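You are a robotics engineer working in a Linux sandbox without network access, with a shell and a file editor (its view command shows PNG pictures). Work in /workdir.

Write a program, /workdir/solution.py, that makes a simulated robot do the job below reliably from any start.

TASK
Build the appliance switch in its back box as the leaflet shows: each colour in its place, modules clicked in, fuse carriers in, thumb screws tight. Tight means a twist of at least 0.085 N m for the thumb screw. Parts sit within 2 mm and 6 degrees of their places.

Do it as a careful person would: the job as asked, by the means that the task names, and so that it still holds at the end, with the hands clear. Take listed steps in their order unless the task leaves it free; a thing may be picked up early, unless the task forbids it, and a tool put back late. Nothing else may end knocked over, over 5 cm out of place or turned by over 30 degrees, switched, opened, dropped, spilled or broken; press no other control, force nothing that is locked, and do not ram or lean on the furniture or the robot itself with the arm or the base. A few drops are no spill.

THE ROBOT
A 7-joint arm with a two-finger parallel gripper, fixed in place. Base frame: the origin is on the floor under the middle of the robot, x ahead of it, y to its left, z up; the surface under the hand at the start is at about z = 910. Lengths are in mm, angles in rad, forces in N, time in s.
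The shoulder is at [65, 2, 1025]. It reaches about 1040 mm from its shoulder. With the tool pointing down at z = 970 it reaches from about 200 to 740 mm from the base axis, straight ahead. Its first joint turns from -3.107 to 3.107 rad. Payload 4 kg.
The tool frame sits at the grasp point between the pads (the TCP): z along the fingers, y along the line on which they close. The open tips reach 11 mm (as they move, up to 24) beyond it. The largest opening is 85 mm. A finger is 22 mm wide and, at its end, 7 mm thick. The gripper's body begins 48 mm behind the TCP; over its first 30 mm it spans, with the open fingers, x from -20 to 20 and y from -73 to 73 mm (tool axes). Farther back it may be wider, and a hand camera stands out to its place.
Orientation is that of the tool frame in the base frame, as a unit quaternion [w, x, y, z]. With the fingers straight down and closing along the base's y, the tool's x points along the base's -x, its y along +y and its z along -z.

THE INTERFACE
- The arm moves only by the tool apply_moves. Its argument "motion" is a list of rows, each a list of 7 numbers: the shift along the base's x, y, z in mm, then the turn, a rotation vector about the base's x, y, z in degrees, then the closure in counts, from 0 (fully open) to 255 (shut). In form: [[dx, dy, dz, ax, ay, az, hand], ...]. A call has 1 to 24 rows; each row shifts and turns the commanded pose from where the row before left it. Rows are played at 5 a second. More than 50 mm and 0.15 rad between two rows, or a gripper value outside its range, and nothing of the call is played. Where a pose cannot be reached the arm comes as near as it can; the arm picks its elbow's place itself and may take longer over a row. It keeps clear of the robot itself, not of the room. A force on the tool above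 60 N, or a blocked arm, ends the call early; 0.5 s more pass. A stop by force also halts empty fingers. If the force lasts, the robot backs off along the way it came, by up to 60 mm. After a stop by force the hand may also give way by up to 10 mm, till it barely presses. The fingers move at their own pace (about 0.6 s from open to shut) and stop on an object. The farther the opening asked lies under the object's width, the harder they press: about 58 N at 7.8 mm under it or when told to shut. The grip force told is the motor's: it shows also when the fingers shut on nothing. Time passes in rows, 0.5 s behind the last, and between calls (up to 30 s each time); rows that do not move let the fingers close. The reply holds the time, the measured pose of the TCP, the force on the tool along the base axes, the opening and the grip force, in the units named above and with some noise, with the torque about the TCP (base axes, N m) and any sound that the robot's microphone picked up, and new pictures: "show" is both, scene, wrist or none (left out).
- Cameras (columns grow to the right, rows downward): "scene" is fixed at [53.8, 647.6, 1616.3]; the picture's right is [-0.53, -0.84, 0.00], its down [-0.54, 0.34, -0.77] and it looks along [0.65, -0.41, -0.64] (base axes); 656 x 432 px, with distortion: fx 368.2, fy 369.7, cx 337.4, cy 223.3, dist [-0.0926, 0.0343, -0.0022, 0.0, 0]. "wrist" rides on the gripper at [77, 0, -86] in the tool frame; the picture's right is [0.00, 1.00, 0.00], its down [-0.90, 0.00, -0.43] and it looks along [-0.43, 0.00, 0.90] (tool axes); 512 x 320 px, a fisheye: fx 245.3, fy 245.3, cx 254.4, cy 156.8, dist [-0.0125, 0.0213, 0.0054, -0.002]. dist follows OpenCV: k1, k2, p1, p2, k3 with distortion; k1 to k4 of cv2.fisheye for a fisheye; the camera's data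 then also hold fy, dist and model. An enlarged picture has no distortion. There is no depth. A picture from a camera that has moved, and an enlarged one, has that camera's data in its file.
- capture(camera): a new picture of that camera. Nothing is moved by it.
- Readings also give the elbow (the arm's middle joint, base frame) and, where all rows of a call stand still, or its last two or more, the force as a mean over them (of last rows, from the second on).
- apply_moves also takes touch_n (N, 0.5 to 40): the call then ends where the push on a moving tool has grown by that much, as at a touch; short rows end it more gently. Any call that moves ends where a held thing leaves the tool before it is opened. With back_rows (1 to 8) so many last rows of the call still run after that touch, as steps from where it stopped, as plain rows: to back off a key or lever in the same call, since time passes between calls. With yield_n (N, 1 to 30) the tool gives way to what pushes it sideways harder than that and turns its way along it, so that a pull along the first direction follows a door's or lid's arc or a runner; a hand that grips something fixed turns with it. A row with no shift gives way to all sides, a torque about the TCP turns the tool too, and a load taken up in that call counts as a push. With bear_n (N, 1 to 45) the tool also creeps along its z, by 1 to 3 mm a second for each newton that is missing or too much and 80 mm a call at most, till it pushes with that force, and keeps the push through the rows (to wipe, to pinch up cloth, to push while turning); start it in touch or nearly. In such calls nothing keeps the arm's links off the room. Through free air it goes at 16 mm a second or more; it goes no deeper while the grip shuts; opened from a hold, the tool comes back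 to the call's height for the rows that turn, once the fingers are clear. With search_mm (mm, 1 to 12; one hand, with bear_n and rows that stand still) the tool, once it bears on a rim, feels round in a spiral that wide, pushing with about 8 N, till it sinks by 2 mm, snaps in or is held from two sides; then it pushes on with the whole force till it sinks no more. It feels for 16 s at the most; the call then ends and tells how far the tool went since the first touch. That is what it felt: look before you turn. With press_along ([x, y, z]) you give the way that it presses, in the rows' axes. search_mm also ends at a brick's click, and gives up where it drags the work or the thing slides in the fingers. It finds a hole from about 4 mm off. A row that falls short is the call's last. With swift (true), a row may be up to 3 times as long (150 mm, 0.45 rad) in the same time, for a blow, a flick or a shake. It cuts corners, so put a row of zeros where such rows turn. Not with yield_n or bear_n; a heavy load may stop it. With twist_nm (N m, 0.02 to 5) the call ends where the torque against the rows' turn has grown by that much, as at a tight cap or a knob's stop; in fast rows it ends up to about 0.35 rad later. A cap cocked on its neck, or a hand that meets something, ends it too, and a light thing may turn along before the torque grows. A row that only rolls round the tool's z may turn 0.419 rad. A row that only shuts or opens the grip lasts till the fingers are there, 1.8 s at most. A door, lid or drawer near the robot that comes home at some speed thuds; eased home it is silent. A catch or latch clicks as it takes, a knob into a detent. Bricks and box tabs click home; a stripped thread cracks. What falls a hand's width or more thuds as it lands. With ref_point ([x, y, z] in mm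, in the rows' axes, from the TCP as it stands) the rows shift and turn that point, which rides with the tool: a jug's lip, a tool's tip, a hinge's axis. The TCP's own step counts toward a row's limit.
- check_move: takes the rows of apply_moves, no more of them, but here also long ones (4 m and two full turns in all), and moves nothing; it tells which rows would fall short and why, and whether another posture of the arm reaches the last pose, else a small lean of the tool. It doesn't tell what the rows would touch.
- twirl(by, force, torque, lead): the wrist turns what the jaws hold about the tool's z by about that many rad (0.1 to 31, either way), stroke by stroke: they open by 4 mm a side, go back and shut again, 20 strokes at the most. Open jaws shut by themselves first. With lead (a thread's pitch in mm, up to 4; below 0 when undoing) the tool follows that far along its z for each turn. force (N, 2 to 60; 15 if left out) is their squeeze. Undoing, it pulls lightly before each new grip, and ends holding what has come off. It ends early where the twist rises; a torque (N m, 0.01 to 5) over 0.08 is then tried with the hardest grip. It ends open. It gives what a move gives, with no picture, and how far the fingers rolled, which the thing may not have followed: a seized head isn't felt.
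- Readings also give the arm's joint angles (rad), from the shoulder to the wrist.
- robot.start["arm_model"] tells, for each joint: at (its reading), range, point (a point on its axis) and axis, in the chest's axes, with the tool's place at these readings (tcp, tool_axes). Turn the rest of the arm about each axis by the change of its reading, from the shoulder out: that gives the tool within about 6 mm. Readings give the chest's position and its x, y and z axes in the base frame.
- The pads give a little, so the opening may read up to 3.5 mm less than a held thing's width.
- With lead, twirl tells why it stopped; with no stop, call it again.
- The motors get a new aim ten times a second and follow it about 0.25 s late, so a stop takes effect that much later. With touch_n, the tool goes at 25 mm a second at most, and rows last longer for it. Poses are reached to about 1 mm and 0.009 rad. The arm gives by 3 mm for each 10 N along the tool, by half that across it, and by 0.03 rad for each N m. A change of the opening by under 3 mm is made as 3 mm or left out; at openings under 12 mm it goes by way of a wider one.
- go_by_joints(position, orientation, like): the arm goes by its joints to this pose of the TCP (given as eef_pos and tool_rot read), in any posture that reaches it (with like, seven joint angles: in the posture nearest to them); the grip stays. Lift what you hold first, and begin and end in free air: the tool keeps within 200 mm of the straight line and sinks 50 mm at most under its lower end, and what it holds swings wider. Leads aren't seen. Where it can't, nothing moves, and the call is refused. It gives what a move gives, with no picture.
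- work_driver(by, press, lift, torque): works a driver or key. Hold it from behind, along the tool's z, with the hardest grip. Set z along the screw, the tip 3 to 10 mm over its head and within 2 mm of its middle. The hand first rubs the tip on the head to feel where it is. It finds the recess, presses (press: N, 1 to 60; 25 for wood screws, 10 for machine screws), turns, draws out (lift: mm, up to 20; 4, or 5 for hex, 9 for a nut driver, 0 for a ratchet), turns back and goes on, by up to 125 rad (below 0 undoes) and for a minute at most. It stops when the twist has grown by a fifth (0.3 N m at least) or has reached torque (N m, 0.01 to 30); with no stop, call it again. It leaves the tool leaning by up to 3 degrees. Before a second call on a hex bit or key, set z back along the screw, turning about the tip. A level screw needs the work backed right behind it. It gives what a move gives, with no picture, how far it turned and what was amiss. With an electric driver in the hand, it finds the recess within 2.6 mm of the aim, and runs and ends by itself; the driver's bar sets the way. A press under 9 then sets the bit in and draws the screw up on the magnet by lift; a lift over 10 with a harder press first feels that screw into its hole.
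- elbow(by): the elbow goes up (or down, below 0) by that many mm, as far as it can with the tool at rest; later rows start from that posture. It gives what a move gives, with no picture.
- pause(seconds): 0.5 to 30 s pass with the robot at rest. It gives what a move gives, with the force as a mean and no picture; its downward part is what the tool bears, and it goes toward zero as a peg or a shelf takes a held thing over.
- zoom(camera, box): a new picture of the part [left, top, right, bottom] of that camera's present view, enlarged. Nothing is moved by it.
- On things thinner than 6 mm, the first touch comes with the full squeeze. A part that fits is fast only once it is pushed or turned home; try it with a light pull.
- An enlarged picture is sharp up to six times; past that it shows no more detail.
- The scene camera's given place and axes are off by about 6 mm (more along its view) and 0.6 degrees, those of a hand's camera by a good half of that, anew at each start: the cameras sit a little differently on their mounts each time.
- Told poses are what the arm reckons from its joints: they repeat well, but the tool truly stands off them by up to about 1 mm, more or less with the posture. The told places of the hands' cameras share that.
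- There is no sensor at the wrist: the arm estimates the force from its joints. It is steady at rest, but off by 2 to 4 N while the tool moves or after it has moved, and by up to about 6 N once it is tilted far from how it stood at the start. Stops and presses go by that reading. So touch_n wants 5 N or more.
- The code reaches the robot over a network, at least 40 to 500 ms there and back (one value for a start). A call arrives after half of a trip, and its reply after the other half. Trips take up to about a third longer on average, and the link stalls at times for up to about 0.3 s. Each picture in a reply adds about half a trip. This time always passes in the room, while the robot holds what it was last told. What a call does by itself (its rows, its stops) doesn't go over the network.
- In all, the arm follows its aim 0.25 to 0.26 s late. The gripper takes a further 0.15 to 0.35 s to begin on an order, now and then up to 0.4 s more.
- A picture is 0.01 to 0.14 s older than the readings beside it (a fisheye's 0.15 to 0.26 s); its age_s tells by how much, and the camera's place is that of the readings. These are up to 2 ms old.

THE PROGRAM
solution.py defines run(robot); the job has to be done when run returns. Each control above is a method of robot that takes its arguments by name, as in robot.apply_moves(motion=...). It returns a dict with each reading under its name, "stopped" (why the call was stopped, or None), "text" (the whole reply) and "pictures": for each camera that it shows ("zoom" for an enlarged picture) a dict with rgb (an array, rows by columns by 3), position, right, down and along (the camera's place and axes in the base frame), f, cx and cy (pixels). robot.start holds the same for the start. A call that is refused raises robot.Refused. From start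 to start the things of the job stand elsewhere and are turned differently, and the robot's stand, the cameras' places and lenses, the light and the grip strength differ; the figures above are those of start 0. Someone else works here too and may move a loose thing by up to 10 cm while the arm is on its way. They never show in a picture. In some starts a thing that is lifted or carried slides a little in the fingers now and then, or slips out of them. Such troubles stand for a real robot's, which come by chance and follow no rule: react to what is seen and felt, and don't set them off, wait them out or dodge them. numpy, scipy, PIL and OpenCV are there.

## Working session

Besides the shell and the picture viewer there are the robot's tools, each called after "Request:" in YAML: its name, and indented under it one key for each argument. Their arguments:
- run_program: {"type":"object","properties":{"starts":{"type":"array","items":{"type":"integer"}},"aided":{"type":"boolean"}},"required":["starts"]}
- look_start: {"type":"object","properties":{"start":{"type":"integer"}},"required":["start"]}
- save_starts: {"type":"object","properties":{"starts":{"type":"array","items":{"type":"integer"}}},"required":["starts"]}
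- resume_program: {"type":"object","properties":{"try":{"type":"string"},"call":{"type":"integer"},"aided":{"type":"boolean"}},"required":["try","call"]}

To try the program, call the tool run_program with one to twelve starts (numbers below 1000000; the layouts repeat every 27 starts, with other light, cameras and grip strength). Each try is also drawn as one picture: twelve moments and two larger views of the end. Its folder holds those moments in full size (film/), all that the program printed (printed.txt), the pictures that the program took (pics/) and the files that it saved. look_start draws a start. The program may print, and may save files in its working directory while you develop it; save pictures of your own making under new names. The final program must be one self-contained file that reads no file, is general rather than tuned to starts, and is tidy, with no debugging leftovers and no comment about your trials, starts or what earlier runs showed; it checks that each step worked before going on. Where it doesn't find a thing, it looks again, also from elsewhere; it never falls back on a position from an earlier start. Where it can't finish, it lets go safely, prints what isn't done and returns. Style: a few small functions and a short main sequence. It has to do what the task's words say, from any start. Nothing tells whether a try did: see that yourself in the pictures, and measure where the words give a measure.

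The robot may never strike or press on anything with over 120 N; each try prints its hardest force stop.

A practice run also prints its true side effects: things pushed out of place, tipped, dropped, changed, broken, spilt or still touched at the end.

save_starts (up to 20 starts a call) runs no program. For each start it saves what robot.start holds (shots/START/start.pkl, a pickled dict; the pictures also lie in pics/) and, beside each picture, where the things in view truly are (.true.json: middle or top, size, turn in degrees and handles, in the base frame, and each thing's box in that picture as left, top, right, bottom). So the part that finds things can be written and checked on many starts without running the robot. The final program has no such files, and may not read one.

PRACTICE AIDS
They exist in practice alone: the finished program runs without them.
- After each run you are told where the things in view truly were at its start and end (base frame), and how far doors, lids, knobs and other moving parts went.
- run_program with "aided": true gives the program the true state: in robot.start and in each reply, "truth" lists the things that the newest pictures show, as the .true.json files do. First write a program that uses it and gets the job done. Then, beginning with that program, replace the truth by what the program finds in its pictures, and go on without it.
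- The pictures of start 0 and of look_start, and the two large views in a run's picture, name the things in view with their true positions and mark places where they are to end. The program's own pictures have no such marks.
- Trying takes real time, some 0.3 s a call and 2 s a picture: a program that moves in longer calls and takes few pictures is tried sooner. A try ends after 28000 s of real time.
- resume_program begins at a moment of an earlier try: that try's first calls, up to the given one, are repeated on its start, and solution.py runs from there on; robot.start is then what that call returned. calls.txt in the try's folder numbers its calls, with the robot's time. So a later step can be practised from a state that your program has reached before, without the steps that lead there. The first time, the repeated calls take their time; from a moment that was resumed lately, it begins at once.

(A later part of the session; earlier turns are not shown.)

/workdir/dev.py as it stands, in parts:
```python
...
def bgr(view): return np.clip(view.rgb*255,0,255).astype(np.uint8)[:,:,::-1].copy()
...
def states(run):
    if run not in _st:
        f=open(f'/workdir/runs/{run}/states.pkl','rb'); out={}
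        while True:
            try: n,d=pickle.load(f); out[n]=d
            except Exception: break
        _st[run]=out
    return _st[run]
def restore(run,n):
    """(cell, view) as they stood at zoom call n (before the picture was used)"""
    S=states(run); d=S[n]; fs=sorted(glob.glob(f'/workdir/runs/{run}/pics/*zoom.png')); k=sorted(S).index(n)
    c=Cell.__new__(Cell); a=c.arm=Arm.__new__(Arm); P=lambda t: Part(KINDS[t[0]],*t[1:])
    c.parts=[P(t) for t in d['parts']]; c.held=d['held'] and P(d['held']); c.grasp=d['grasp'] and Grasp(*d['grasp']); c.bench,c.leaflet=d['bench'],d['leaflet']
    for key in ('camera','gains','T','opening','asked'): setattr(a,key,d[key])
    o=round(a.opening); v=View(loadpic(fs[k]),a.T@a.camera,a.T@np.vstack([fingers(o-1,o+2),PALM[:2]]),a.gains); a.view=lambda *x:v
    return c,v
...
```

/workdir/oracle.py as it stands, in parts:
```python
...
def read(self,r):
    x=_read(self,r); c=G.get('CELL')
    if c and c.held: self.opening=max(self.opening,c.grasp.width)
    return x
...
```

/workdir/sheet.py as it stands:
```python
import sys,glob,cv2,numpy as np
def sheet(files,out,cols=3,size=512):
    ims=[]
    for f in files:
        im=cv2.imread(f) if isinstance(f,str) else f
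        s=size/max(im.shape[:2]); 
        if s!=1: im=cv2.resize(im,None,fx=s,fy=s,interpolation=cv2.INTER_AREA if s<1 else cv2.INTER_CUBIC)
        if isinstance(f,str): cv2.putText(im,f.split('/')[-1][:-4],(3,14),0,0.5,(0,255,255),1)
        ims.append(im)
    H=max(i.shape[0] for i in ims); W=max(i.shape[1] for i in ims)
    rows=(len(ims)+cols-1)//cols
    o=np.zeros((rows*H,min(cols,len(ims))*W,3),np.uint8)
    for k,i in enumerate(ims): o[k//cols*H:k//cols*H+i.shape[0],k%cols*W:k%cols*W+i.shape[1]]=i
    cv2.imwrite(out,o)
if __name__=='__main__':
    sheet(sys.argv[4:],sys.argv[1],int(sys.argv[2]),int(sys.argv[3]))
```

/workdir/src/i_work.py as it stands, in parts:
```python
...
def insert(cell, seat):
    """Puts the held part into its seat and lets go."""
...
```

```bash
cd /workdir && cat src/g_sight.py src/h_plan.py
```

```text
# ---------------------------------------------------------------- finding things

def identify(view, part, covers):
    """Sets a module's kind by the colour of its rocker, if the rocker's place is in sight."""
    eye = carry(inv(part.T), view.eye)
    points = np.stack(np.meshgrid(np.linspace(-7, 7, 8), np.linspace(-11, 11, 8), (15, 16, 17)), -1).reshape(1, -1, 3)
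    seen = (SWITCH.cast(eye, points[0] - eye)[0] == ANY) & view.sees(carry(part.T, points[0]), covers)
    if seen.sum() > 10:
        shares = view.sample(view.paints, carry(part.T, points))[0, seen].mean(0)
        paint = max(SWITCHES, key=lambda paint: shares[paint])
        part.kind = SWITCHES[paint] if shares[paint] > 0.12 else FUSES
        part.share = round(float(shares[paint]), 2), int(seen.sum())  # dev


def locate(view, part, poses, radius, covers):
    """Moves the part to where the picture shows it, near one of the poses. Tells whether it is there."""
    shape = part.kind.shape
    T, match = search(view, shape, poses, radius, 0.6 + shape.radius / 40, covers)
    part.match, part.support = match, 0  # dev
    if match < 0.25:
        return False
    T, support = refine([view], shape, T, (1.5, 1.5, 0.3, 0.5, 0.5, 2 if shape.radius > 50 else 5), covers)
    part.support = support  # dev
    if support < 0.35:
        return False
    part.T, part.sure = T, part.sure or norm(view.eye - part.middle) < 240
    if part.kind.host is FRAME:
        identify(view, part, covers)
    return True


SIGNS = ((PLATES, (LIGHT,), 60, 0.6), (CARRIERS, (ORANGE,), 5, 0.45), (MODULES, (DARK, LIGHT), 12, 0.8),
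         (FRAMES, (DARK,), 18, 0.3), (SCREWS, (METAL,), 5, 0.45))


def discover(cell, view, kind, paints, size, least):
    """Adds the parts of a kind that show in the picture, where its paints are not those of a known thing."""
    shape, level = kind.shape, cell.bench[2, 3]
    grid = view.ground(view.onto(view.eye + view.T[:3, 2], level), 130, 2)[0]
    free = view.sees(grid) & (abs(carry(inv(cell.bench), grid)[..., :2] - (-20, 85)) < (410, 220)).all(-1)
    beneath = [part for part in cell.loose if kind is SCREWS and part.kind is FRAMES]
    for frame in beneath:
        view.fade(frame.cuboids)
    signs, untried = view.paints[..., paints].max(2), np.ones(free.shape)
    for _ in range(12):
        covers = cell.things(*beneath)
        heat = view.sample(signs * (1 - view.mask(grown(covers, 3))), grid)[..., 0] * free
        heat = (blur(heat, size / 3) - (kind is SCREWS) * blur(view.sample(signs, grid)[..., 0], 8) / 2) * untried
        if heat.max() < least:
            break
        seed = grid[np.unravel_index(heat.argmax(), heat.shape)]
        untried *= norm(grid - seed, axis=2) > shape.radius
        poses = [laid(shape, pose(cell.bench[:3, :3]) @ turn(Z, angle - 90) @ rest, view.onto(seed, level + 8) - 8 * Z)
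                 for rest, period in kind.rests for angle in range(0, period, 6 if shape.radius > 50 else 15)]
        part = Part(kind, poses[0])
        with suppress(Trouble):
            if locate(view, part, poses, 0.8 * shape.radius, covers) and in_sight(view, part, NOTHING):
                cell.parts.append(part)
                log('  new', show(cell, part))  # dev


def in_sight(view, part, covers):
    return view.sees(carry(part.T, part.kind.shape.corners), covers).mean() > 0.8


def observe(cell, view, target=None):
    """Brings what is known of the loose parts up to date with the picture."""
    for part in cell.loose:
        covers = cell.things(part, *(p for p in cell.loose if part.kind is SCREWS and p.kind is FRAMES))
        if part is target or in_sight(view, part, covers):
            with suppress(Trouble):
                if not locate(view, part, [part.T], 6, covers):
                    cell.parts.remove(part)
                log('  seen' if part in cell.parts else '  gone', show(cell, part))  # dev
    for sign in SIGNS:
        if sum(p.kind is sign[0] and p.seated for p in cell.parts) < max(1, sum(kind is sign[0] for kind, _ in STEPS)):
            discover(cell, view, *sign)


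def missing(cell):
    """The kinds of which fewer parts are known than the job needs."""
    kinds = [kind for kind, _ in STEPS]
    return {kind for kind in kinds if sum(part.kind is kind for part in cell.parts) < kinds.count(kind)}


def survey(cell, lean=(45, 0, 0), thorough=False):
    """Looks over the work top, nearest places first, and then closely at what is in doubt."""
    points = [carry(cell.bench, (x, y, 10)) for x in (-350, -185, -20, 145, 310) for y in (-30, 175)]
    point = cell.arm.T[:3, 3]
    while points and (thorough or missing(cell)):
        point = points.pop(norm(np.array(points) - point, axis=1).argmin())
        observe(cell, cell.look(point, 330, 190, lean))
    for part in cell.loose:
        if part in cell.parts and (part.kind is MODULES or part.kind in (SCREWS, FRAMES) and not part.sure):
            observe(cell, cell.look(part.middle, 190, part.kind.shape.radius + 40), part)


def calibrate(cell):
    """Finds how the camera sits on the hand and where the box stands, from views all round it."""
    views, fits, corners = [], [], np.array([[x, y, 45] for x in (-65, 65) for y in (-65, 65)])
    for lean in ((30, 0, 0), (0, 0, 120), (0, 0, 0), (0, 0, -120), (45, 0, -60)):
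        views.append(cell.look(carry(cell.bench, 45 * Z), 210, 110, lean))
        T, support = refine(views[-1:], BOX, fits[0] if fits else cell.bench,
                            (3, 3, 3, 0.3, 0.3, 0.7) if fits else (8, 8, 3, 0.3, 0.3, 1.5))
        log('calib', untwist(inv(cell.bench) @ T), support)  # dev
        if support < 0.4:
            raise Trouble("the back box was not found")
        fits.append(T)
    sigma = np.array([3, 3, 3, 0.4, 0.4, 0.4, 20, 20, 1, 0.01, 0.01, 5])

    def misses(x):
        return np.hstack([x / sigma, *(2 * (
            view.project(carry(view.T @ inv(twist(x[:6])) @ inv(view.T) @ cell.bench @ twist(x[6:]), corners))
            - view.project(carry(T, corners))).ravel() for view, T in zip(views, fits))])

    x = least_squares(misses, 0 * sigma, loss="soft_l1").x
    log('mount', x, abs(misses(x)[12:]).reshape(len(views), -1).max(1) / 2)  # dev
    cell.arm.camera, cell.bench = cell.arm.camera @ twist(x[:6]), cell.bench @ twist(x[6:])


def place_leaflet(cell, view):
    poses = [cell.bench @ shift(-45, 240, 0) @ turn(Z, angle) @ LEAFLET_LEAN for angle in range(-10, 11, 2)]
    T, support = refine([view], LEAFLET, search(view, LEAFLET_FOOT, poses, 220, 4)[0], (4, 4, 0.2, 0.5, 0.5, 1))
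    log('leaflet', untwist(inv(cell.bench) @ T @ inv(LEAFLET_LEAN)), support)  # dev
    if support > 0.6:
        cell.leaflet = inv(cell.bench) @ T @ cuboid((-222, 222), (-6, 40), (0, 312))


def find_bench(cell):
    """Finds the box, the face plate's stand and the leaflet."""
    arm, sightings = cell.arm, []
    arm.unwind()
    for pan in (0, -40, 40):
        ahead = SHOULDER * (1, 1, 0) + carry(turn(Z, pan), 430 * X) + TOP_HEIGHT * Z
        arm.move(glide(arm.aim, home(ahead)) + [home(ahead)] * 2)
        arm.straighten()
        view = arm.view(carry(arm.T @ arm.camera, 400 * Z), 1000)
        poses = [laid(BENCH, turn(Z, pan + angle), ahead) for angle in range(-120, -59, 3)]
        sightings.append((*search(view, BENCH, poses, 330, 3), view))
        log('lookout', pan, untwist(sightings[-1][0]), sightings[-1][1])  # dev
    for cell.bench, _, view in sorted(sightings, key=lambda sighting: -sighting[1]):
        with suppress(Trouble):
            cell.parts = [Part(BOXES, cell.bench, True)]
            place_leaflet(cell, view)
            calibrate(cell)
            cell.parts = [Part(BOXES, cell.bench, True), Part(PLATES, cell.bench @ PLATE_STAND)]
            return
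    raise Trouble("the back box was not found")
# ---------------------------------------------------------------- planning

def resting_places(cell, part):
    """Poses for the part at a few places of the work top that have room and are in easy reach."""
    things, shape, places = cell.things(part), part.kind.shape, []
    points = carry(cell.bench, [(x, y, 0) for x in range(-380, 341, 20) for y in range(-80, 201, 20)])
    merits = np.array([gap(shift(point)[None] @ cuboid((-1, 1), (-1, 1), (0, 40)), things, min(shape.radius + 35, 70))
                       - max(abs(norm((point - SHOULDER)[:2]) - 450), 70) / 4 - norm(point - part.middle) / 40
                       for point in points])
    turns = [turn(Z, angle) @ rest for rest, _ in part.kind.rests[:part.kind.steady] for angle in range(0, 360, 30)]
    while len(places) < 5 * len(turns) and merits.max() > -40:
        spot = points[merits.argmax()]
        merits[norm(points - spot, axis=1) < 55] = -np.inf
        places += [T for T in (laid(shape, R, spot) for R in turns) if gap(T @ shape.cuboids, things) > 12]
    return places


def beneath(cell, part):
    """The grid frames, if the part is a screw: those may lie on them."""
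    return [other for other in cell.loose if part.kind is SCREWS and other.kind is FRAMES]


def clearance(cell, part, tool, width):
    """How much room the hand has around the part, just clear of it, and on its way in."""
    tips, obstacles = tool @ fingers(width, width + 5), cell.obstacles(part, *beneath(cell, part))
    if lowest(tips) < cell.bench[2, 3] + 0.3:
        return 0
    return min(gap(tips, obstacles[1:]), *(gap(body(T, NOTHING), obstacles) - 2 for T in (tool, backed(tool, HOVER))))


def way_out(cell, part, tool):
    """Rows that take the gripped part up, sliding it out first where something overhangs it; or None."""
    things, cuboids = cell.things(part, *beneath(cell, part)), grown(part.cuboids, -1.5)
    for length, angle in [(0, 0), *product((20, 40, 60), range(0, 360, 45))]:
        aside = length * turn(Z, angle)[:3, 0]
        moves = [shift(2 * Z + aside * k / 4) for k in range(1, 5)] + [shift(z * Z + aside) for z in (8, 14, 20, 30, 45)]
        if all(gap(M @ cuboids, things) > min(length / 5, 0 if M[2, 3] < 10 else 4) for M in moves) and all(
                leeway(M @ tool) > 0 for M in moves):
            return [M @ tool for M in moves[0 if length else 4:]]


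def effort(tools):
    """The cost of tool poses by their tilt and their reach."""
    spare = np.minimum.reduce([leeway(T) for T in (tools, backed(tools, HOVER), raised(tools, 45))])
    return np.where((spare > 0.02) & (tools[..., 2, 2] < -0.3), 2 + tools[..., 2, 2] + 3 * (0.25 - spare).clip(0), np.inf)


def skewed(cell, part):
    """Grasps that are a little askew to the part, for where the arm cannot meet it squarely."""
    found = []
    for grasp, angle in product(part.kind.grasps, (-13, 13)):
        tool, tip = part.T @ grasp.T, tip_reach(grasp.width) - 5
        for axis in (tool[2, :3], X):
            T = backed(backed(tool, -tip) @ turn(axis, angle), tip)
            lift = max(0, cell.bench[2, 3] + 0.5 - lowest(T @ fingers(grasp.width + 2, grasp.width + 7)))
            if lift < 3:
                found.append(Grasp(inv(part.T) @ raised(T, lift), grasp.width + 2, grasp.cost + 2))
    return found


def plan(cell, part, seat=None):
    """The first hop of a part toward its seat, or else to any free place; or None."""
    kind, places = part.kind, resting_places(cell, part)
    seats = [] if seat is None else [raised(seat @ turn(Z, angle), kind.proud + 1) for angle in range(0, 360, kind.period)]
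    return (first_hop(cell, part, seats, places, kind.finals + kind.grasps)
            or first_hop(cell, part, seats, places, kind.finals + kind.grasps + skewed(cell, part)))


def first_hop(cell, part, seats, places, choices):
    """Finds the cheapest way through a graph whose nodes are poses and grasps. Gives its first grasp,
    the pose to put the part in, and whether that is the last."""
    poses = np.array([part.T, *seats, *places])
    costs = effort(poses[:, None] @ np.array([grasp.T for grasp in choices])) + [grasp.cost for grasp in choices]
    costs[1:len(seats) + 1, len(part.kind.finals):] = np.inf
    unchecked, n = np.ones(costs.shape, bool), len(poses)
    while n > 1:
        rows, columns = np.nonzero(np.isfinite(costs))
        graph = csr_matrix((costs[rows, columns], (rows, columns + n)), (n + len(choices),) * 2)
        totals, before = csgraph.dijkstra(graph, False, 0, True)
        path = [1 + totals[1:len(seats) + 1 if seats else n].argmin()]
        if np.isinf(totals[path[0]]):
            break
        while path[0]:
            path.insert(0, before[path[0]])
        edges = [(min(pair), max(pair) - n) for pair in zip(path, path[1:])]
        if not any(unchecked[edge] for edge in edges):
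            log('plan', part.kind.name, [(int(p), int(g), round(float(costs[p, g]), 1)) for p, g in edges], (~unchecked).sum())  # dev
            return choices[path[1] - n], poses[path[2]], len(path) == 3
        for p, g in filter(unchecked.__getitem__, edges):
            room = clearance(cell, part, poses[p] @ choices[g].T, choices[g].width)
            costs[p, g], unchecked[p, g] = costs[p, g] + 5 / room if room > 0.7 else np.inf, False
```

```bash
cd /workdir && cat src/i_work.py src/j_main.py src/z_dev.py; cat dev.py build.py shw.py
```

```text
# ---------------------------------------------------------------- handling

def opening_for(cell, part, tool, width):
    """An opening that clears the part, as widely as the things around allow."""
    return width + np.clip(2 * clearance(cell, part, tool, width), 5, 13)


def approach(cell, part, grasp):
    """Hovers at the grasp and looks. Tells whether the part is still as it was taken to be."""
    arm, before, kind = cell.arm, part.T, part.kind
    arm.asked = grasp.width + 13
    cell.travel(backed(part.T @ grasp.T, HOVER))
    observe(cell, arm.view(part.middle, kind.shape.radius + 35), part)
    if part not in cell.parts or part.kind is not kind:
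        raise Trouble(f"the {kind.name} is not where it was")
    moved, turned = apart(before, part.T)
    return moved < 6 and turned < 12 and clearance(cell, part, part.T @ grasp.T, grasp.width) > 0.3


def take(cell, part, grasp):
    """Grips the part from the hover pose, and lifts it."""
    arm, tool = cell.arm, part.T @ grasp.T
    rows = way_out(cell, part, tool)
    if not rows:
        raise Trouble(f"something lies over the {part.kind.name}")
    arm.asked = opening_for(cell, part, tool, grasp.width)
    arm.slide(backed(tool, HOVER - 20), 10)
    left = arm.feel(tool, 7)
    log('take', part.kind.name, grasp.width, 'left', left, untwist(inv(tool) @ arm.T))  # dev
    if left < (9 if part.kind is SCREWS else 3):
        arm.grip(grasp.width - 9)
    if abs(arm.opening - grasp.width) > 3.5 or arm.asked > grasp.width:
        retreat(arm, grasp.width + 9)
        raise Trouble(f"the {part.kind.name} could not be gripped")
    part.T = shift((inv(arm.T) @ tool)[:3, 3] * (1, 0, 1)) @ inv(grasp.T)
    cell.held, cell.grasp = part, grasp
    cell.parts.remove(part)
    arm.move(rows)
    check_grip(cell)


def check_grip(cell):
    if cell.held and cell.arm.opening < max(cell.grasp.width - 4.5, 1.5):
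        name, cell.held = cell.held.kind.name, None
        raise Trouble(f"the {name} slipped out of the fingers")


def retreat(arm, opening):
    arm.grip(opening)
    arm.slide(backed(arm.aim, HOVER))


def release(cell, T):
    """Lets go of the held part, which comes to lie at T, and backs off."""
    part, cell.held = cell.held, None
    part.T = T
    cell.parts.append(part)
    retreat(cell.arm, opening_for(cell, part, cell.arm.T, cell.grasp.width))


def put_down(cell, T):
    arm, tool = cell.arm, T @ inv(cell.held.T)
    cell.travel(raised(tool, 30))
    left = arm.feel(raised(tool, -4))
    if left > 8:
        left = arm.feel(raised(tool, -4), 9)
    log('put down', cell.held.kind.name, left - 4, untwist(inv(cell.bench) @ T))  # dev
    check_grip(cell)
    release(cell, T)


def lay_down(cell):
    places = np.array(resting_places(cell, cell.held))
    tools = places @ inv(cell.held.T)
    for k in effort(tools).argsort():
        if clearance(cell, cell.held, tools[k], cell.grasp.width) > 2 and np.isfinite(effort(tools[k])):
            return put_down(cell, places[k])
    raise Trouble("there is no place to lay it down")


def line_up(cell, seat):
    """Holds the part over its seat, and fits it and its host to one picture. Gives the seat as it shows there."""
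    arm, part, shape = cell.arm, cell.held, cell.held.kind.shape
    host = min((p for p in cell.parts if p.seated and p.kind.shape is part.kind.host),
               key=lambda p: norm(p.middle - seat[:3, 3]))
    cell.travel(raised(seat, part.kind.entry + 20) @ inv(part.T))
    check_grip(cell)
    held = arm.T @ part.T
    view = arm.view((carry(held, shape.middle) + raised(seat, part.kind.entry)[:3, 3]) / 2, shape.radius + 25)
    T, support = likeliest(
        refine([view], shape, backed(arm.T, -slid) @ part.T, (size, 0.2, size, 0.3, 1.5 * size, 0.3), axes=arm.T)
        for slid, size in ((0, 1), (4, 1.5), (0, 3), (9, 2)))
    log('in hand', carry(inv(arm.T) @ T, shape.middle) - carry(part.T, shape.middle), untwist(inv(arm.T) @ T @ inv(part.T))[3:], support)  # dev
    if support < 0.45:
        raise Trouble(f"the {part.kind.name} has turned in the fingers")
    part.T, covers = inv(arm.T) @ T, np.vstack([cell.things(host)[len(FIXTURES):], T @ shape.cuboids])
    T, support = refine([view], host.kind.shape, host.T, (0.8, 0.8, 0.4, 0.1, 0.1, 0.4), grown(covers, -0.3), cell.bench)
    log('host', untwist(inv(seat) @ T @ inv(host.T) @ seat), support)  # dev
    return T @ inv(host.T) @ seat if support > 0.3 else seat


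def push_in(cell, tool):
    """Lowers the held part until the tool is at this pose, feeling for the hole. Tells whether it got there."""
    arm, kind, snapped = cell.arm, cell.held.kind, False

    def height():
        check_grip(cell)
        return arm.T[2, 3] - tool[2, 3]

    arm.slide(raised(tool, kind.entry + 12))
    arm.feel(raised(tool, -2))
    log('touch', height(), untwist(inv(tool) @ arm.T))  # dev
    if height() < kind.proud + 1 and not kind.push:
        return True
    if height() > 1.5:
        arm.bear(min(kind.push, 12) or 6, 5)
        log('bore', height())  # dev
    if height() > kind.entry - 2.5:
        arm.bear(10, 8, search_mm=4)
        log('searched', height(), untwist(inv(tool) @ arm.T))  # dev
    if kind.push and height() < kind.entry - 2.5:
        snapped = arm.bear(kind.push, 12)
        log('pushed', height(), untwist(inv(tool) @ arm.T), snapped)  # dev
    arm.bear(2, 5)
    return snapped or height() < kind.proud + 2.5


def insert(cell, seat):
    """Puts the held part into its seat and lets go."""
    arm, part = cell.arm, cell.held
    for _ in range(3):
        if push_in(cell, line_up(cell, seat) @ inv(part.T)):
            part.seated = True
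            return release(cell, seat)
        arm.slide(raised(arm.aim, 25), 10)
    raise Trouble(f"the {part.kind.name} does not go in")


def blocker(cell, part):
    """The nearest loose part that can be moved away from this one."""
    others = sorted(cell.loose, key=lambda other: gap(part.cuboids, other.cuboids, 90))
    for other in others:
        if other is not part and other.kind is not PLATES and gap(part.cuboids, other.cuboids, 90) < 90 and plan(cell, other):
            return other
    raise Trouble(f"there is no way to take the {part.kind.name}")


def move_part(cell, part, seat=None):
    """Brings a part into its seat, or else to a free place, with as many new grips as that takes."""
    for _ in range(9):
        hop = plan(cell, part, seat)
        if not hop:
            move_part(cell, blocker(cell, part))
            continue
        grasp, T, last = hop
        if not approach(cell, part, grasp):
            continue
        riders = [p for p in cell.loose if part in beneath(cell, p) and gap(p.cuboids, part.cuboids) < 2]
        if riders:
            move_part(cell, riders[0])
            continue
        take(cell, part, grasp)
        if last and seat is not None:
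            return insert(cell, raised(T, -part.kind.proud - 1))
        put_down(cell, T)
        if last:
            return
    raise Trouble(f"the {part.kind.name} does not stay as it is put")


# ---------------------------------------------------------------- securing

def from_above(point, width):
    """The upright tool pose with the finger tips at the point and the wrist nearest to the middle of its range."""
    tools = [shift(point) @ turn(Z, angle) @ grasps(0 * Z, Y, width)[0].T for angle in range(0, 360, 15)]
    return min(tools, key=lambda T: abs(joints_for(T)[6]))


def standing(cell, part):
    """How far a part that was put in stands above its seat, by a picture. It is struck off if it is not there."""
    shape, covers = part.kind.shape, grown(cell.things(part), -0.3)
    for lean in ((0, 0, 0), (0, 0, 90), (0, 0, -90)):
        view = cell.look(part.middle, 175 + shape.radius / 3, shape.radius + 25, lean)
        T, support = likeliest(refine([view], shape, raised(part.T, z), (0.8, 0.8, 2, 1, 1, 0.6), covers) for z in (0, 5, 10))
        log('stands', part.kind.name, untwist(inv(part.T) @ T), support)  # dev
        if support > 0.5:
            return T[2, 3] - part.T[2, 3]
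    cell.parts.remove(part)
    raise Trouble(f"the {part.kind.name} is not in its place")


def press_home(cell, part):
    """Presses on the middle of the part's top with the shut fingers."""
    arm = cell.arm
    tool = from_above(carry(part.T, part.kind.shape.corners[:, 2].max() * Z), 0)
    tool = min((pose(part.T[:3, :3], tool[:3, 3]) @ turn(Z, angle) @ turn(X, 180) for angle in range(0, 360, 90)),
               key=lambda T: apart(T, tool)[1])
    arm.asked = 0
    cell.travel(raised(tool, 35))
    arm.feel(raised(tool, -2))
    arm.bear(max(part.kind.push, 15), 12)
    proud = arm.T[2, 3] - tool[2, 3]
    log('pressed', proud)  # dev
    arm.slide(raised(arm.aim, HOVER))
    if proud > 2:
        raise Trouble(f"the {part.kind.name} does not go home")


def tighten(cell, screw):
    """Turns a thumb screw that stands in its hole until it is tight at two tries in a row."""
    arm, tool, stops = cell.arm, from_above(carry(screw.T, (27 + standing(cell, screw)) * Z), 14), 0
    arm.asked = 26
    cell.travel(backed(tool, 30))
    if arm.feel(tool, 7) > 2:
        raise Trouble("the fingers do not get round the thumb screw")
    for _ in range(8):
        stopped = arm.read(arm.robot.twirl(by=12.5, force=15, torque=0.13, lead=0.8))
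        stops = stops + 1 if stopped and "twist" in stopped else 0
        log('twirled', stops, arm.T[2, 3] - tool[2, 3])  # dev
        if stops == 2:
            break
    arm.asked = arm.opening
    arm.slide(raised(arm.aim, HOVER))
    arm.unwind()
    arm.straighten()
    if stops < 2:
        raise Trouble("the thumb screw does not get tight")


def secure(cell, part):
    """Sees to it that a part that was put in is home, and a screw tight."""
    if part.kind is SCREWS:
        tighten(cell, part)
        if standing(cell, part) > 2:
            raise Trouble("the thumb screw does not go home")
    elif standing(cell, part) > 1.2:
        press_home(cell, part)
# ---------------------------------------------------------------- the job

def get_clear(cell):
    """Lifts the hand, and lays down what it still holds."""
    cell.rise()
    with suppress(Trouble):
        check_grip(cell)
    if cell.held:
        lay_down(cell)
    cell.arm.straighten()


def choose(cell, kind, seat, attempt):
    """The part for a seat: the one that is in it already, else one of the nearest."""
    parts = sorted(cell.parts, key=lambda part: norm((part.T - seat)[:3, 3]))
    if parts[0].kind is kind and parts[0].seated and norm((parts[0].T - seat)[:3, 3]) < 1:
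        return parts[0]
    parts = [part for part in parts if part.kind is kind and not part.seated]
    if not parts:
        raise Trouble(f"no {kind.name} was found")
    return parts[attempt // 2 % len(parts)]


def fit_part(cell, kind, seat):
    """Does one step of the leaflet, and tries again where something goes wrong."""
    for attempt in range(10):
        try:
            if attempt:
                get_clear(cell)
                cell.arm.asked = 85
                survey(cell, (45, 0, (-60, 0, 60)[attempt % 3]))
            part = choose(cell, kind, seat, attempt)
            if not part.seated:
                move_part(cell, part, seat)
            return secure(cell, part)
        except Trouble as trouble:
            last = trouble
            log('TROUBLE', trouble)  # dev
    raise last


def run(robot):
    cell, steps = Cell(robot), list(STEPS)
    try:
        find_bench(cell)
        survey(cell, thorough=True)
        while steps:
            fit_part(cell, steps[0][0], cell.bench @ steps[0][1])
            steps.pop(0)
    except Trouble as trouble:
        print(f"Stopped, as {trouble}. Not fitted:", ", ".join(kind.name for kind, _ in steps))
    with suppress(Trouble):
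        get_clear(cell)
import pickle, time
np.set_printoptions(precision=2, suppress=True, linewidth=220)
LOG = open('log.txt', 'w')
class Spy:
    n = 0; t = 0; truth = []
    def __init__(self, robot):
        self.robot, self.start, self.Refused = robot, robot.start, robot.Refused
        self.file = open('calls.pkl', 'wb'); self.keep('start', {}, robot.start)
    def keep(self, name, kw, r):
        Spy.t = r.get('t', Spy.t); Spy.truth = r.get('truth') or Spy.truth
        r = dict(r); r['pictures'] = {k: {a: b for a, b in p.items() if a != 'rgb'} for k, p in r.get('pictures', {}).items()}
        pickle.dump((Spy.n, name, kw, r), self.file); self.file.flush()
    def __getattr__(self, name):
        def call(**kw):
            Spy.n += 1; Spy.last = name, {k: v for k, v in kw.items() if k not in ('motion', 'position', 'orientation', 'like')}, len(kw.get('motion', ''))
            dump()
            r = getattr(self.robot, name)(**kw); self.keep(name, kw, r); return r
        return call
def log(*a): print(f'[{Spy.n} {Spy.t:.0f}s]', *(round(float(x), 2) if isinstance(x, (float, np.floating)) else x for x in a), file=LOG, flush=True)
def note(a):
    r = a.reply; known = ('t:','eef_pos','tool_rot','wrist_force','moment','opening','grip_force','joint','elbow','chest','mean force','stopped in','truth')
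    log('   .', getattr(Spy, 'last', ''), r['eef_pos'], 'F', r['wrist_force'], 'op', r['opening'], 'q3', r['joint angles'][2], ' | '.join(l for l in r['text'].split('\n') if not l.startswith(known))[:200] if Spy.n else '')
_run = run
def run(robot):
    _run(Spy(robot)); log('end, cpu', time.process_time())
def show(cell, p):
    s = f"{p.kind.name} {carry(inv(cell.bench), p.middle).round(1)} up {p.T[2,:3].round(1)} m {getattr(p,'match',0):.2f} s {getattr(p,'support',0):.2f} {getattr(p,'share','')}"
    T = [t for t in Spy.truth if p.kind.name.split()[-1] in t['name']]
    if T:
        t = min(T, key=lambda t: norm(t['centre'] - p.middle)); s += f" | {t['name'][:6]} err {(p.middle - t['centre']).round(1)}"
    return s
STATES = open('states.pkl', 'wb')
def dump():
    c = globals().get('CELL'); f = lambda p: (p.kind.name, p.T, p.seated, p.sure)
    if c and Spy.last[0] == 'zoom':
        pickle.dump((Spy.n, dict(parts=[f(p) for p in c.parts], held=c.held and f(c.held), grasp=c.grasp and (c.grasp.T, c.grasp.width, c.grasp.cost), bench=c.bench, leaflet=c.leaflet,
                    camera=c.arm.camera, gains=c.arm.gains, T=c.arm.T, opening=c.arm.opening, asked=c.arm.asked, lens={k: (v if k != 'rgb' else v[..., :1] * 0) for k, v in c.arm.lens.items()} if Spy.n < 12 else None)), STATES); STATES.flush()
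import pickle,sys,json,glob,time,os
sys.path.insert(0,'/workdir')
def _load():
    for f in sorted(glob.glob('/workdir/src/[a-y]_*.py')):
        exec(compile(open(f).read(),f,'exec'),globals())
_load()
from sheet import sheet
np.set_printoptions(precision=2,suppress=True,linewidth=200)
def start(s): return pickle.load(open(f'/workdir/shots/{s}/start.pkl','rb'))
def truth(s):
    out=[]
    for f in sorted(glob.glob(f'/workdir/shots/{s}/pics/*.true.json')):
        j=json.load(open(f))
        for t in (j if isinstance(j,list) else j['things']):
            if not any(t['name']==o['name'] and t['centre']==o['centre'] for o in out): out.append(t)
    return out
def true_bench(s):
    p=[t for t in truth(s) if t['name']=='face plate'][0]
    return shift(*p['centre'][:2],910)@turn(Z,p['yaw'])@shift(-285.5,35.5,0)
def tpose(t):
    n=t['name']; c=np.array(t['centre']); R=turn(Z,t['yaw'])
    if 'module' in n: sh=FUSE if 'fuse' in n else SWITCH; R=R@turn(Y,-t['tilt'])
    elif 'screw' in n: sh=SCREW; R=R@turn(X,t['tilt'])
    else: sh={'grid frame':FRAME,'fuse carrier':CARRIER,'face plate':PLATE}[n]
    return sh,shift(c)@R@shift(-sh.middle)
def loadpic(f):
    f=f[:-4] if f.endswith('.png') else f
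    d=json.load(open(f+'.json')); d['rgb']=cv2.imread(f+'.png')[:,:,::-1].copy(); return d
def pinhole(p):
    p=dict(p); K=np.array([[p['f'],0,p['cx']],[0,p['fy'],p['cy']],[0,0,1]]); K2=K.copy(); K2[1,1]=p['f']
    if p['model']=='radial': p['rgb']=cv2.undistort(p['rgb'],K,np.array(p['dist'],float),None,K2)
    else:
        K2[0,0]=K2[1,1]=p['f']=200; p['rgb']=cv2.fisheye.undistortImage(p['rgb'],K,np.array(p['dist'],float),None,K2)
    return p
def bgr(view): return np.clip(view.rgb*255,0,255).astype(np.uint8)[:,:,::-1].copy()
def draw(im,view,shape,T,col=(0,255,0)):
    s=im.shape[1]/view.size[0]
    for u in (view.project(carry(T,shape.outline(carry(inv(T),view.eye))[0]))+.5)*s-.5:
        if abs(u).max()<4000: cv2.circle(im,(int(u[0]*16),int(u[1]*16)),6,col,-1,cv2.LINE_AA,4)
    return im
def wire(im,view,cuboids,col=(0,255,255)):
    s=im.shape[1]/view.size[0]; C=np.array(list(product((-1,1),repeat=3)))
    for B in cuboids:
        P=carry(B,C)
        for i in range(8):
            for j in range(i):
                if abs(C[i]-C[j]).sum()==2:
                    Q=P[i]+(P[j]-P[i])*np.linspace(0,1,20)[:,None]; Q=Q[(Q-view.eye)@view.T[:3,2]>15]
                    if len(Q)>1: cv2.line(im,*[tuple((view.project(q)*s).clip(-3e4,3e4).astype(int).tolist()) for q in (Q[0],Q[-1])],col,1,cv2.LINE_AA)
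    return im
def log(*a): pass
def note(a): pass
def calls(run):
    run=glob.glob(f'/workdir/runs/{run}')[0]; out=[]; f=open(run+'/calls.pkl','rb')
    while True:
        try: out.append(pickle.load(f))
        except Exception: break
    return out
class Fake:
    """Kinematic stand-in."""
    class Refused(Exception): pass
    def __init__(s,k):
        s.start=start(k); s.T=pose(Rotation.from_quat(np.roll(s.start['tool_rot'],-1)).as_matrix(),s.start['eef_pos']); s.o=85; s.t=0; s.cam=inv(s.T)@camera_pose(s.start['pictures']['wrist'])
    def reply(s): return dict(stopped=None,text='',t=s.t,eef_pos=s.T[:3,3].copy(),tool_rot=np.roll(Rotation.from_matrix(s.T[:3,:3]).as_quat(),1),opening=s.o,wrist_force=[0,0,0],**{'joint angles':joints_for(s.T)})
    def apply_moves(s,motion,**k):
        for r in motion:
            assert norm(r[:3])<=50 and norm(r[3:6])<=8.59,r
            s.T=pose((turn(r[3:6])@s.T)[:3,:3],s.T[:3,3]+r[:3]); s.o=(255-r[6])/3; s.t+=.2
        s.t+=.7; return s.reply()
    def go_by_joints(s,position,orientation,like): s.T=pose(Rotation.from_quat(np.roll(orientation,-1)).as_matrix(),position); return s.reply()
    def zoom(s,camera,box):
        C=s.T@s.cam; return dict(pictures=dict(zoom=dict(rgb=np.zeros((64,64,3),np.uint8),position=C[:3,3],right=C[:3,0],down=C[:3,1],along=C[:3,2],f=50,cx=32,cy=32)))
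def tool(r): return pose(Rotation.from_quat(np.roll(r['tool_rot'],-1)).as_matrix(),r['eef_pos'])
def views(run,mount=SAME,only=None):
    """[View with .n .truth .tool] of a run"""
    C=calls(run); fs=sorted(glob.glob(f'/workdir/runs/{run}/pics/*zoom.png')); out=[]; k=0
    w=wood_colour(np.float32(loadpic(glob.glob(f'/workdir/runs/{run}/pics/000_wrist.png')[0])['rgb']/255)); gains=WOOD*w[1]/w
    cam=inv(tool(C[0][3]))@camera_pose(C[0][3]['pictures']['wrist'])@mount
    for n,name,kw,r in C:
        if 'eef_pos' in r: T,o=tool(r),round(r['opening'])
        if name=='zoom':
            if only is None or only(k,n):
                v=View(loadpic(fs[k]),T@cam,T@np.vstack([fingers(o-1,o+2),PALM[:2]]),gains); v.n,v.truth,v.tool,v.o=n,r.get('truth'),T,o; out.append(v)
            k+=1
    return out
def show(cell,p): return f"{p.kind.name} {carry(inv(cell.bench), p.middle).round(1)} m {getattr(p,'match',0):.2f} s {getattr(p,'support',0):.2f}"
KINDS={k.name:k for k in [k for k,_ in STEPS]+[MODULES,BOXES]}
_st={}
def states(run):
    if run not in _st:
        f=open(f'/workdir/runs/{run}/states.pkl','rb'); out={}
        while True:
            try: n,d=pickle.load(f); out[n]=d
            except Exception: break
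        _st[run]=out
    return _st[run]
def restore(run,n):
    """(cell, view) as they stood at zoom call n (before the picture was used)"""
    S=states(run); d=S[n]; fs=sorted(glob.glob(f'/workdir/runs/{run}/pics/*zoom.png')); k=sorted(S).index(n)
    c=Cell.__new__(Cell); a=c.arm=Arm.__new__(Arm); P=lambda t: Part(KINDS[t[0]],*t[1:])
    c.parts=[P(t) for t in d['parts']]; c.held=d['held'] and P(d['held']); c.grasp=d['grasp'] and Grasp(*d['grasp']); c.bench,c.leaflet=d['bench'],d['leaflet']
    for key in ('camera','gains','T','opening','asked'): setattr(a,key,d[key])
    o=round(a.opening); v=View(loadpic(fs[k]),a.T@a.camera,a.T@np.vstack([fingers(o-1,o+2),PALM[:2]]),a.gains); a.view=lambda *x:v
    return c,v
def overlay(c,v,scale=1,text=''):
    im=cv2.resize(bgr(v),None,fx=scale,fy=scale)
    for p in c.parts+([Part(c.held.kind,c.arm.T@c.held.T)] if c.held else []):
        if (p.middle-v.eye)@v.T[:3,2]>40 and abs(v.project(p.middle)-256).max()<400:
            pts=carry(p.T,p.kind.shape.outline(carry(inv(p.T),v.eye))[0]); pts=pts[v.sees(pts,grown(c.things(p),-.3))]
            for u in (v.project(pts)+.5)*scale-.5: cv2.circle(im,(int(u[0]*16),int(u[1]*16)),8,(255,255,0) if p.seated else (0,255,0),-1,cv2.LINE_AA,4)
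    cv2.putText(im,str(text),(3,16),0,.55,(0,255,255),1); return im
import sys,glob
mode=sys.argv[1] if len(sys.argv)>1 else 'dev'
files=sorted(glob.glob('/workdir/src/[a-y]_*.py'))
s=''.join(open(f).read().rstrip()+'\n\n\n' for f in files)
if mode=='final': s='\n'.join(l for l in s.split('\n') if not l.endswith('# dev')).rstrip()+'\n'
else: s+=(open(sys.argv[2]).read() if len(sys.argv)>2 else '')+'\n'+open('/workdir/src/z_dev.py').read()
compile(s,'solution.py','exec'); open('/workdir/solution.py','w').write(s); print(mode,len(s.split('\n')),'lines')
"""shw.py run:n[:after] ... -> v/a.png with overlays"""
from dev import *
args=[a for a in sys.argv[1:] if ':' in a]; opt=[int(a) for a in sys.argv[1:] if ':' not in a]+[4,380][len(sys.argv)-1-len(args):]
ims=[]
for a in args:
    R,ns=a.split(':'); R=R.replace('_','_start')
    for n in ns.split(','):
        raw=n.endswith('r'); n=int(n.rstrip('r')); c,v=restore(R,n)
        im=bgr(v) if raw else overlay(c,v,1); f=f'/tmp/{a.split(":")[0]}_{n}{"r"*raw}.png'; cv2.imwrite(f,im); ims.append(f)
sheet(ims,'v/a.png',*opt[:2])
```

```bash
cd /workdir && ls runs | tail -20 && for s in 0 3 4 6 7 10; do echo == $s; grep -E "lookout|leaflet|calib|mount" runs/017_start$s/log.txt | cut -c1-150; done
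```

```text
012_start0
013_start0
014_start0
015_start0
015_start10
015_start11
015_start2
015_start3
015_start4
015_start6
015_start7
015_start8
015_start9
016_start2
017_start0
017_start10
017_start3
017_start4
017_start6
017_start7
== 0
[5 12s] lookout 0 [481.5   95.75 910.     0.     0.   -90.  ] 0.66
[7 15s] lookout -40 [ 215.47 -430.6   910.     -0.     -0.   -139.  ] 0.5
[9 19s] lookout 40 [259.83 219.93 910.     0.     0.   -80.  ] 0.48
[9 19s] leaflet [-10.12 309.39  -0.02  -0.    -0.13   2.28] 0.29
[11 22s] calib [-3.43  0.18 -0.39  0.41  0.03 -0.01] 0.77
[13 27s] calib [-1.64 -6.32 -1.67 -0.22 -0.32  0.2 ] 0.64
[15 31s] calib [-2.86 -0.73 -1.99  0.48 -0.05  0.05] 0.71
[17 35s] calib [-6.86 -3.54 -1.72 -0.03  0.17  0.07] 0.61
[19 39s] calib [-5.87 -0.45 -0.12  0.39 -0.07  0.04] 0.69
[19 39s] mount [-0.82  1.98 -1.   -0.28 -0.22 -0.07 -4.01 -3.57  0.43  0.   -0.    0.04] [0.8  1.58 0.39 1.14 0.48]
== 3
[5 15s] lookout 0 [ 378.31   32.78  910.     -0.     -0.   -102.  ] 0.49
[7 18s] lookout -40 [ 370.62 -308.2   910.     -0.     -0.   -136.  ] 0.58
[9 23s] lookout 40 [329.05 184.71 910.     0.     0.   -62.  ] 0.44
[9 23s] leaflet [-31.41 253.45   0.52  -0.35  -0.03   1.91] 0.83
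[11 28s] calib [-2.73 -1.5   1.27 -0.23 -0.03  1.03] 0.73
[13 33s] calib [-5.23 -6.04  1.01 -0.09 -0.04  0.93] 0.66
[15 38s] calib [-2.83 -0.6   0.86 -0.2  -0.06  0.95] 0.77
[17 43s] calib [-8.69 -0.83  0.75  0.17 -0.22  1.08] 0.68
[19 46s] calib [-5.79  0.19  2.24 -0.02 -0.24  0.84] 0.7
[19 46s] mount [-2.77  2.14  1.68  0.22 -0.04  0.02 -5.68 -2.47 -0.22 -0.   -0.    0.95] [0.61 0.44 0.27 0.36 0.42]
== 4
[4 8s] lookout 0 [529.5  146.75 910.     0.     0.   -90.  ] 0.63
[6 11s] lookout -40 [ 270.3  -231.97  910.     -0.     -0.   -145.  ] 0.47
[8 16s] lookout 40 [541.83 132.93 910.     0.     0.   -80.  ] 0.45
[8 16s] leaflet [ 13.3  242.23   0.02  -0.02   0.06  -0.03] 0.92
[10 20s] calib [-0.91  1.48 -2.78 -0.05 -0.01 -0.18] 0.77
[12 24s] calib [-2.16 -6.12 -3.29 -0.22 -0.14 -0.09] 0.7
[14 29s] calib [ 1.37 -0.78 -2.98 -0.52 -0.08 -0.41] 0.62
[16 34s] calib [-5.57 -1.04 -3.24  0.15 -0.08 -0.  ] 0.65
[18 38s] calib [-3.94  2.07 -1.4  -0.04 -0.04 -0.14] 0.72
[18 38s] mount [-2.61  3.36 -3.67  0.1  -0.11 -0.13 -2.76 -2.63  0.98 -0.   -0.   -0.03] [0.6  0.68 2.15 1.31 0.97]
== 6
[4 8s] lookout 0 [580.5  -54.25 910.     0.     0.   -90.  ] 0.52
[6 11s] lookout -40 [ 231.5 -447.   910.    -0.    -0.  -133. ] 0.55
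[9 18s] lookout 40 [326.05 187.71 910.     0.     0.   -62.  ] 0.46
[9 18s] leaflet [ 45.53 412.17   0.     0.     0.06 -10.17] 0.14
[11 24s] calib [ 3.75  3.2  -0.56 -0.11 -0.03 -2.03] 0.12
[11 24s] leaflet [ 21.01 245.74   0.03  -0.02  -0.09  -2.12] 0.99
[13 28s] calib [-5.27 -2.87  4.37 -0.05  0.16 -0.1 ] 0.76
[15 33s] calib [-3.06 -1.74  4.42  0.25  0.1  -0.27] 0.62
[17 38s] calib [-4.26 -1.52  4.21 -0.07  0.04 -0.27] 0.75
[19 43s] calib [-3.81 -2.13  4.25  0.14 -0.47 -0.27] 0.63
[21 46s] calib [-4.97 -3.58  4.2  -0.14 -0.09 -0.2 ] 0.68
[21 46s] mount [-0.23 -0.37  3.14  0.14  0.2  -0.33 -3.9  -1.86  1.27  0.   -0.    0.16] [1.41 0.68 0.78 1.15 0.48]
== 7
[4 8s] lookout 0 [373.5  248.75 910.     0.     0.   -90.  ] 0.51
[6 11s] lookout -40 [ 302.87 -247.95  910.     -0.     -0.   -160.  ] 0.44
[8 16s] lookout 40 [379.83 240.93 910.     0.     0.   -80.  ] 0.48
[8 16s] leaflet [-159.18   18.49    0.2    -0.15    0.19    0.52] 0.14
[10 18s] calib [-0.22  4.34  9.62  0.14  0.03  0.27] 0.79
[12 23s] calib [ 2.75  4.52  9.14 -0.   -0.27  0.35] 0.75
[14 28s] calib [-5.11  6.58  8.86  0.04  0.1   0.32] 0.7
[16 32s] calib [-3.32  0.96  8.65 -0.07  0.06  0.19] 0.65
[18 35s] calib [-2.    1.38  9.14  0.08 -0.02  0.26] 0.69
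[18 35s] mount [-0.29 -0.68  9.27 -0.14 -0.11  0.37 -1.28  4.55  0.47 -0.   -0.   -0.1 ] [0.2  0.55 0.36 1.1  0.91]
== 10
[4 7s] lookout 0 [ 473.9  -227.99  910.     -0.     -0.   -117.  ] 0.5
[7 13s] lookout -40 [ 491.22 -568.2   910.     -0.     -0.   -154.  ] 0.38
[10 20s] lookout 40 [372.71 299.9  910.     0.     0.   -44.  ] 0.63
[10 20s] leaflet [-82.19 314.63  -0.09   0.07  -0.15  -5.57] 0.31
[12 23s] calib [-1.54  2.12 -1.28  0.08  0.03 -1.03] 0.78
[14 27s] calib [-2.61  2.69 -0.67 -0.12 -0.21 -1.01] 0.69
[16 32s] calib [-1.15  1.08 -0.82  0.26 -0.08 -1.02] 0.78
[18 36s] calib [-0.42  2.94 -0.77 -0.06  0.08 -0.98] 0.67
[20 39s] calib [-0.51  2.58 -0.8   0.03  0.06 -0.97] 0.71
[20 39s] mount [-0.14 -0.9  -2.12 -0.12  0.   -0.12 -1.54  2.24  0.91  0.   -0.   -0.9 ] [0.26 0.28 0.75 0.36 0.34]
```

```bash
cd /workdir && cat > /tmp/l1.py <<'E'
from dev import *
ims=[]
for s in (0,3,4,6,7,10):
    S=states(f'017_start{s}'); ns=sorted(S)[:3]
    for n in ns:
        c,v=restore(f'017_start{s}',n); im=bgr(v); cv2.putText(im,f'{s}:{n}',(3,22),0,.8,(0,255,255),2); f=f'/tmp/lo_{s}_{n}.png'; cv2.imwrite(f,im); ims.append(f)
sheet(ims,'v/a.png',6,300)
E
python3 - <<'E'
import sys; sys.path.insert(0,'/workdir'); exec(open('/tmp/l1.py').read())
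E
```

```text
(no output)
```

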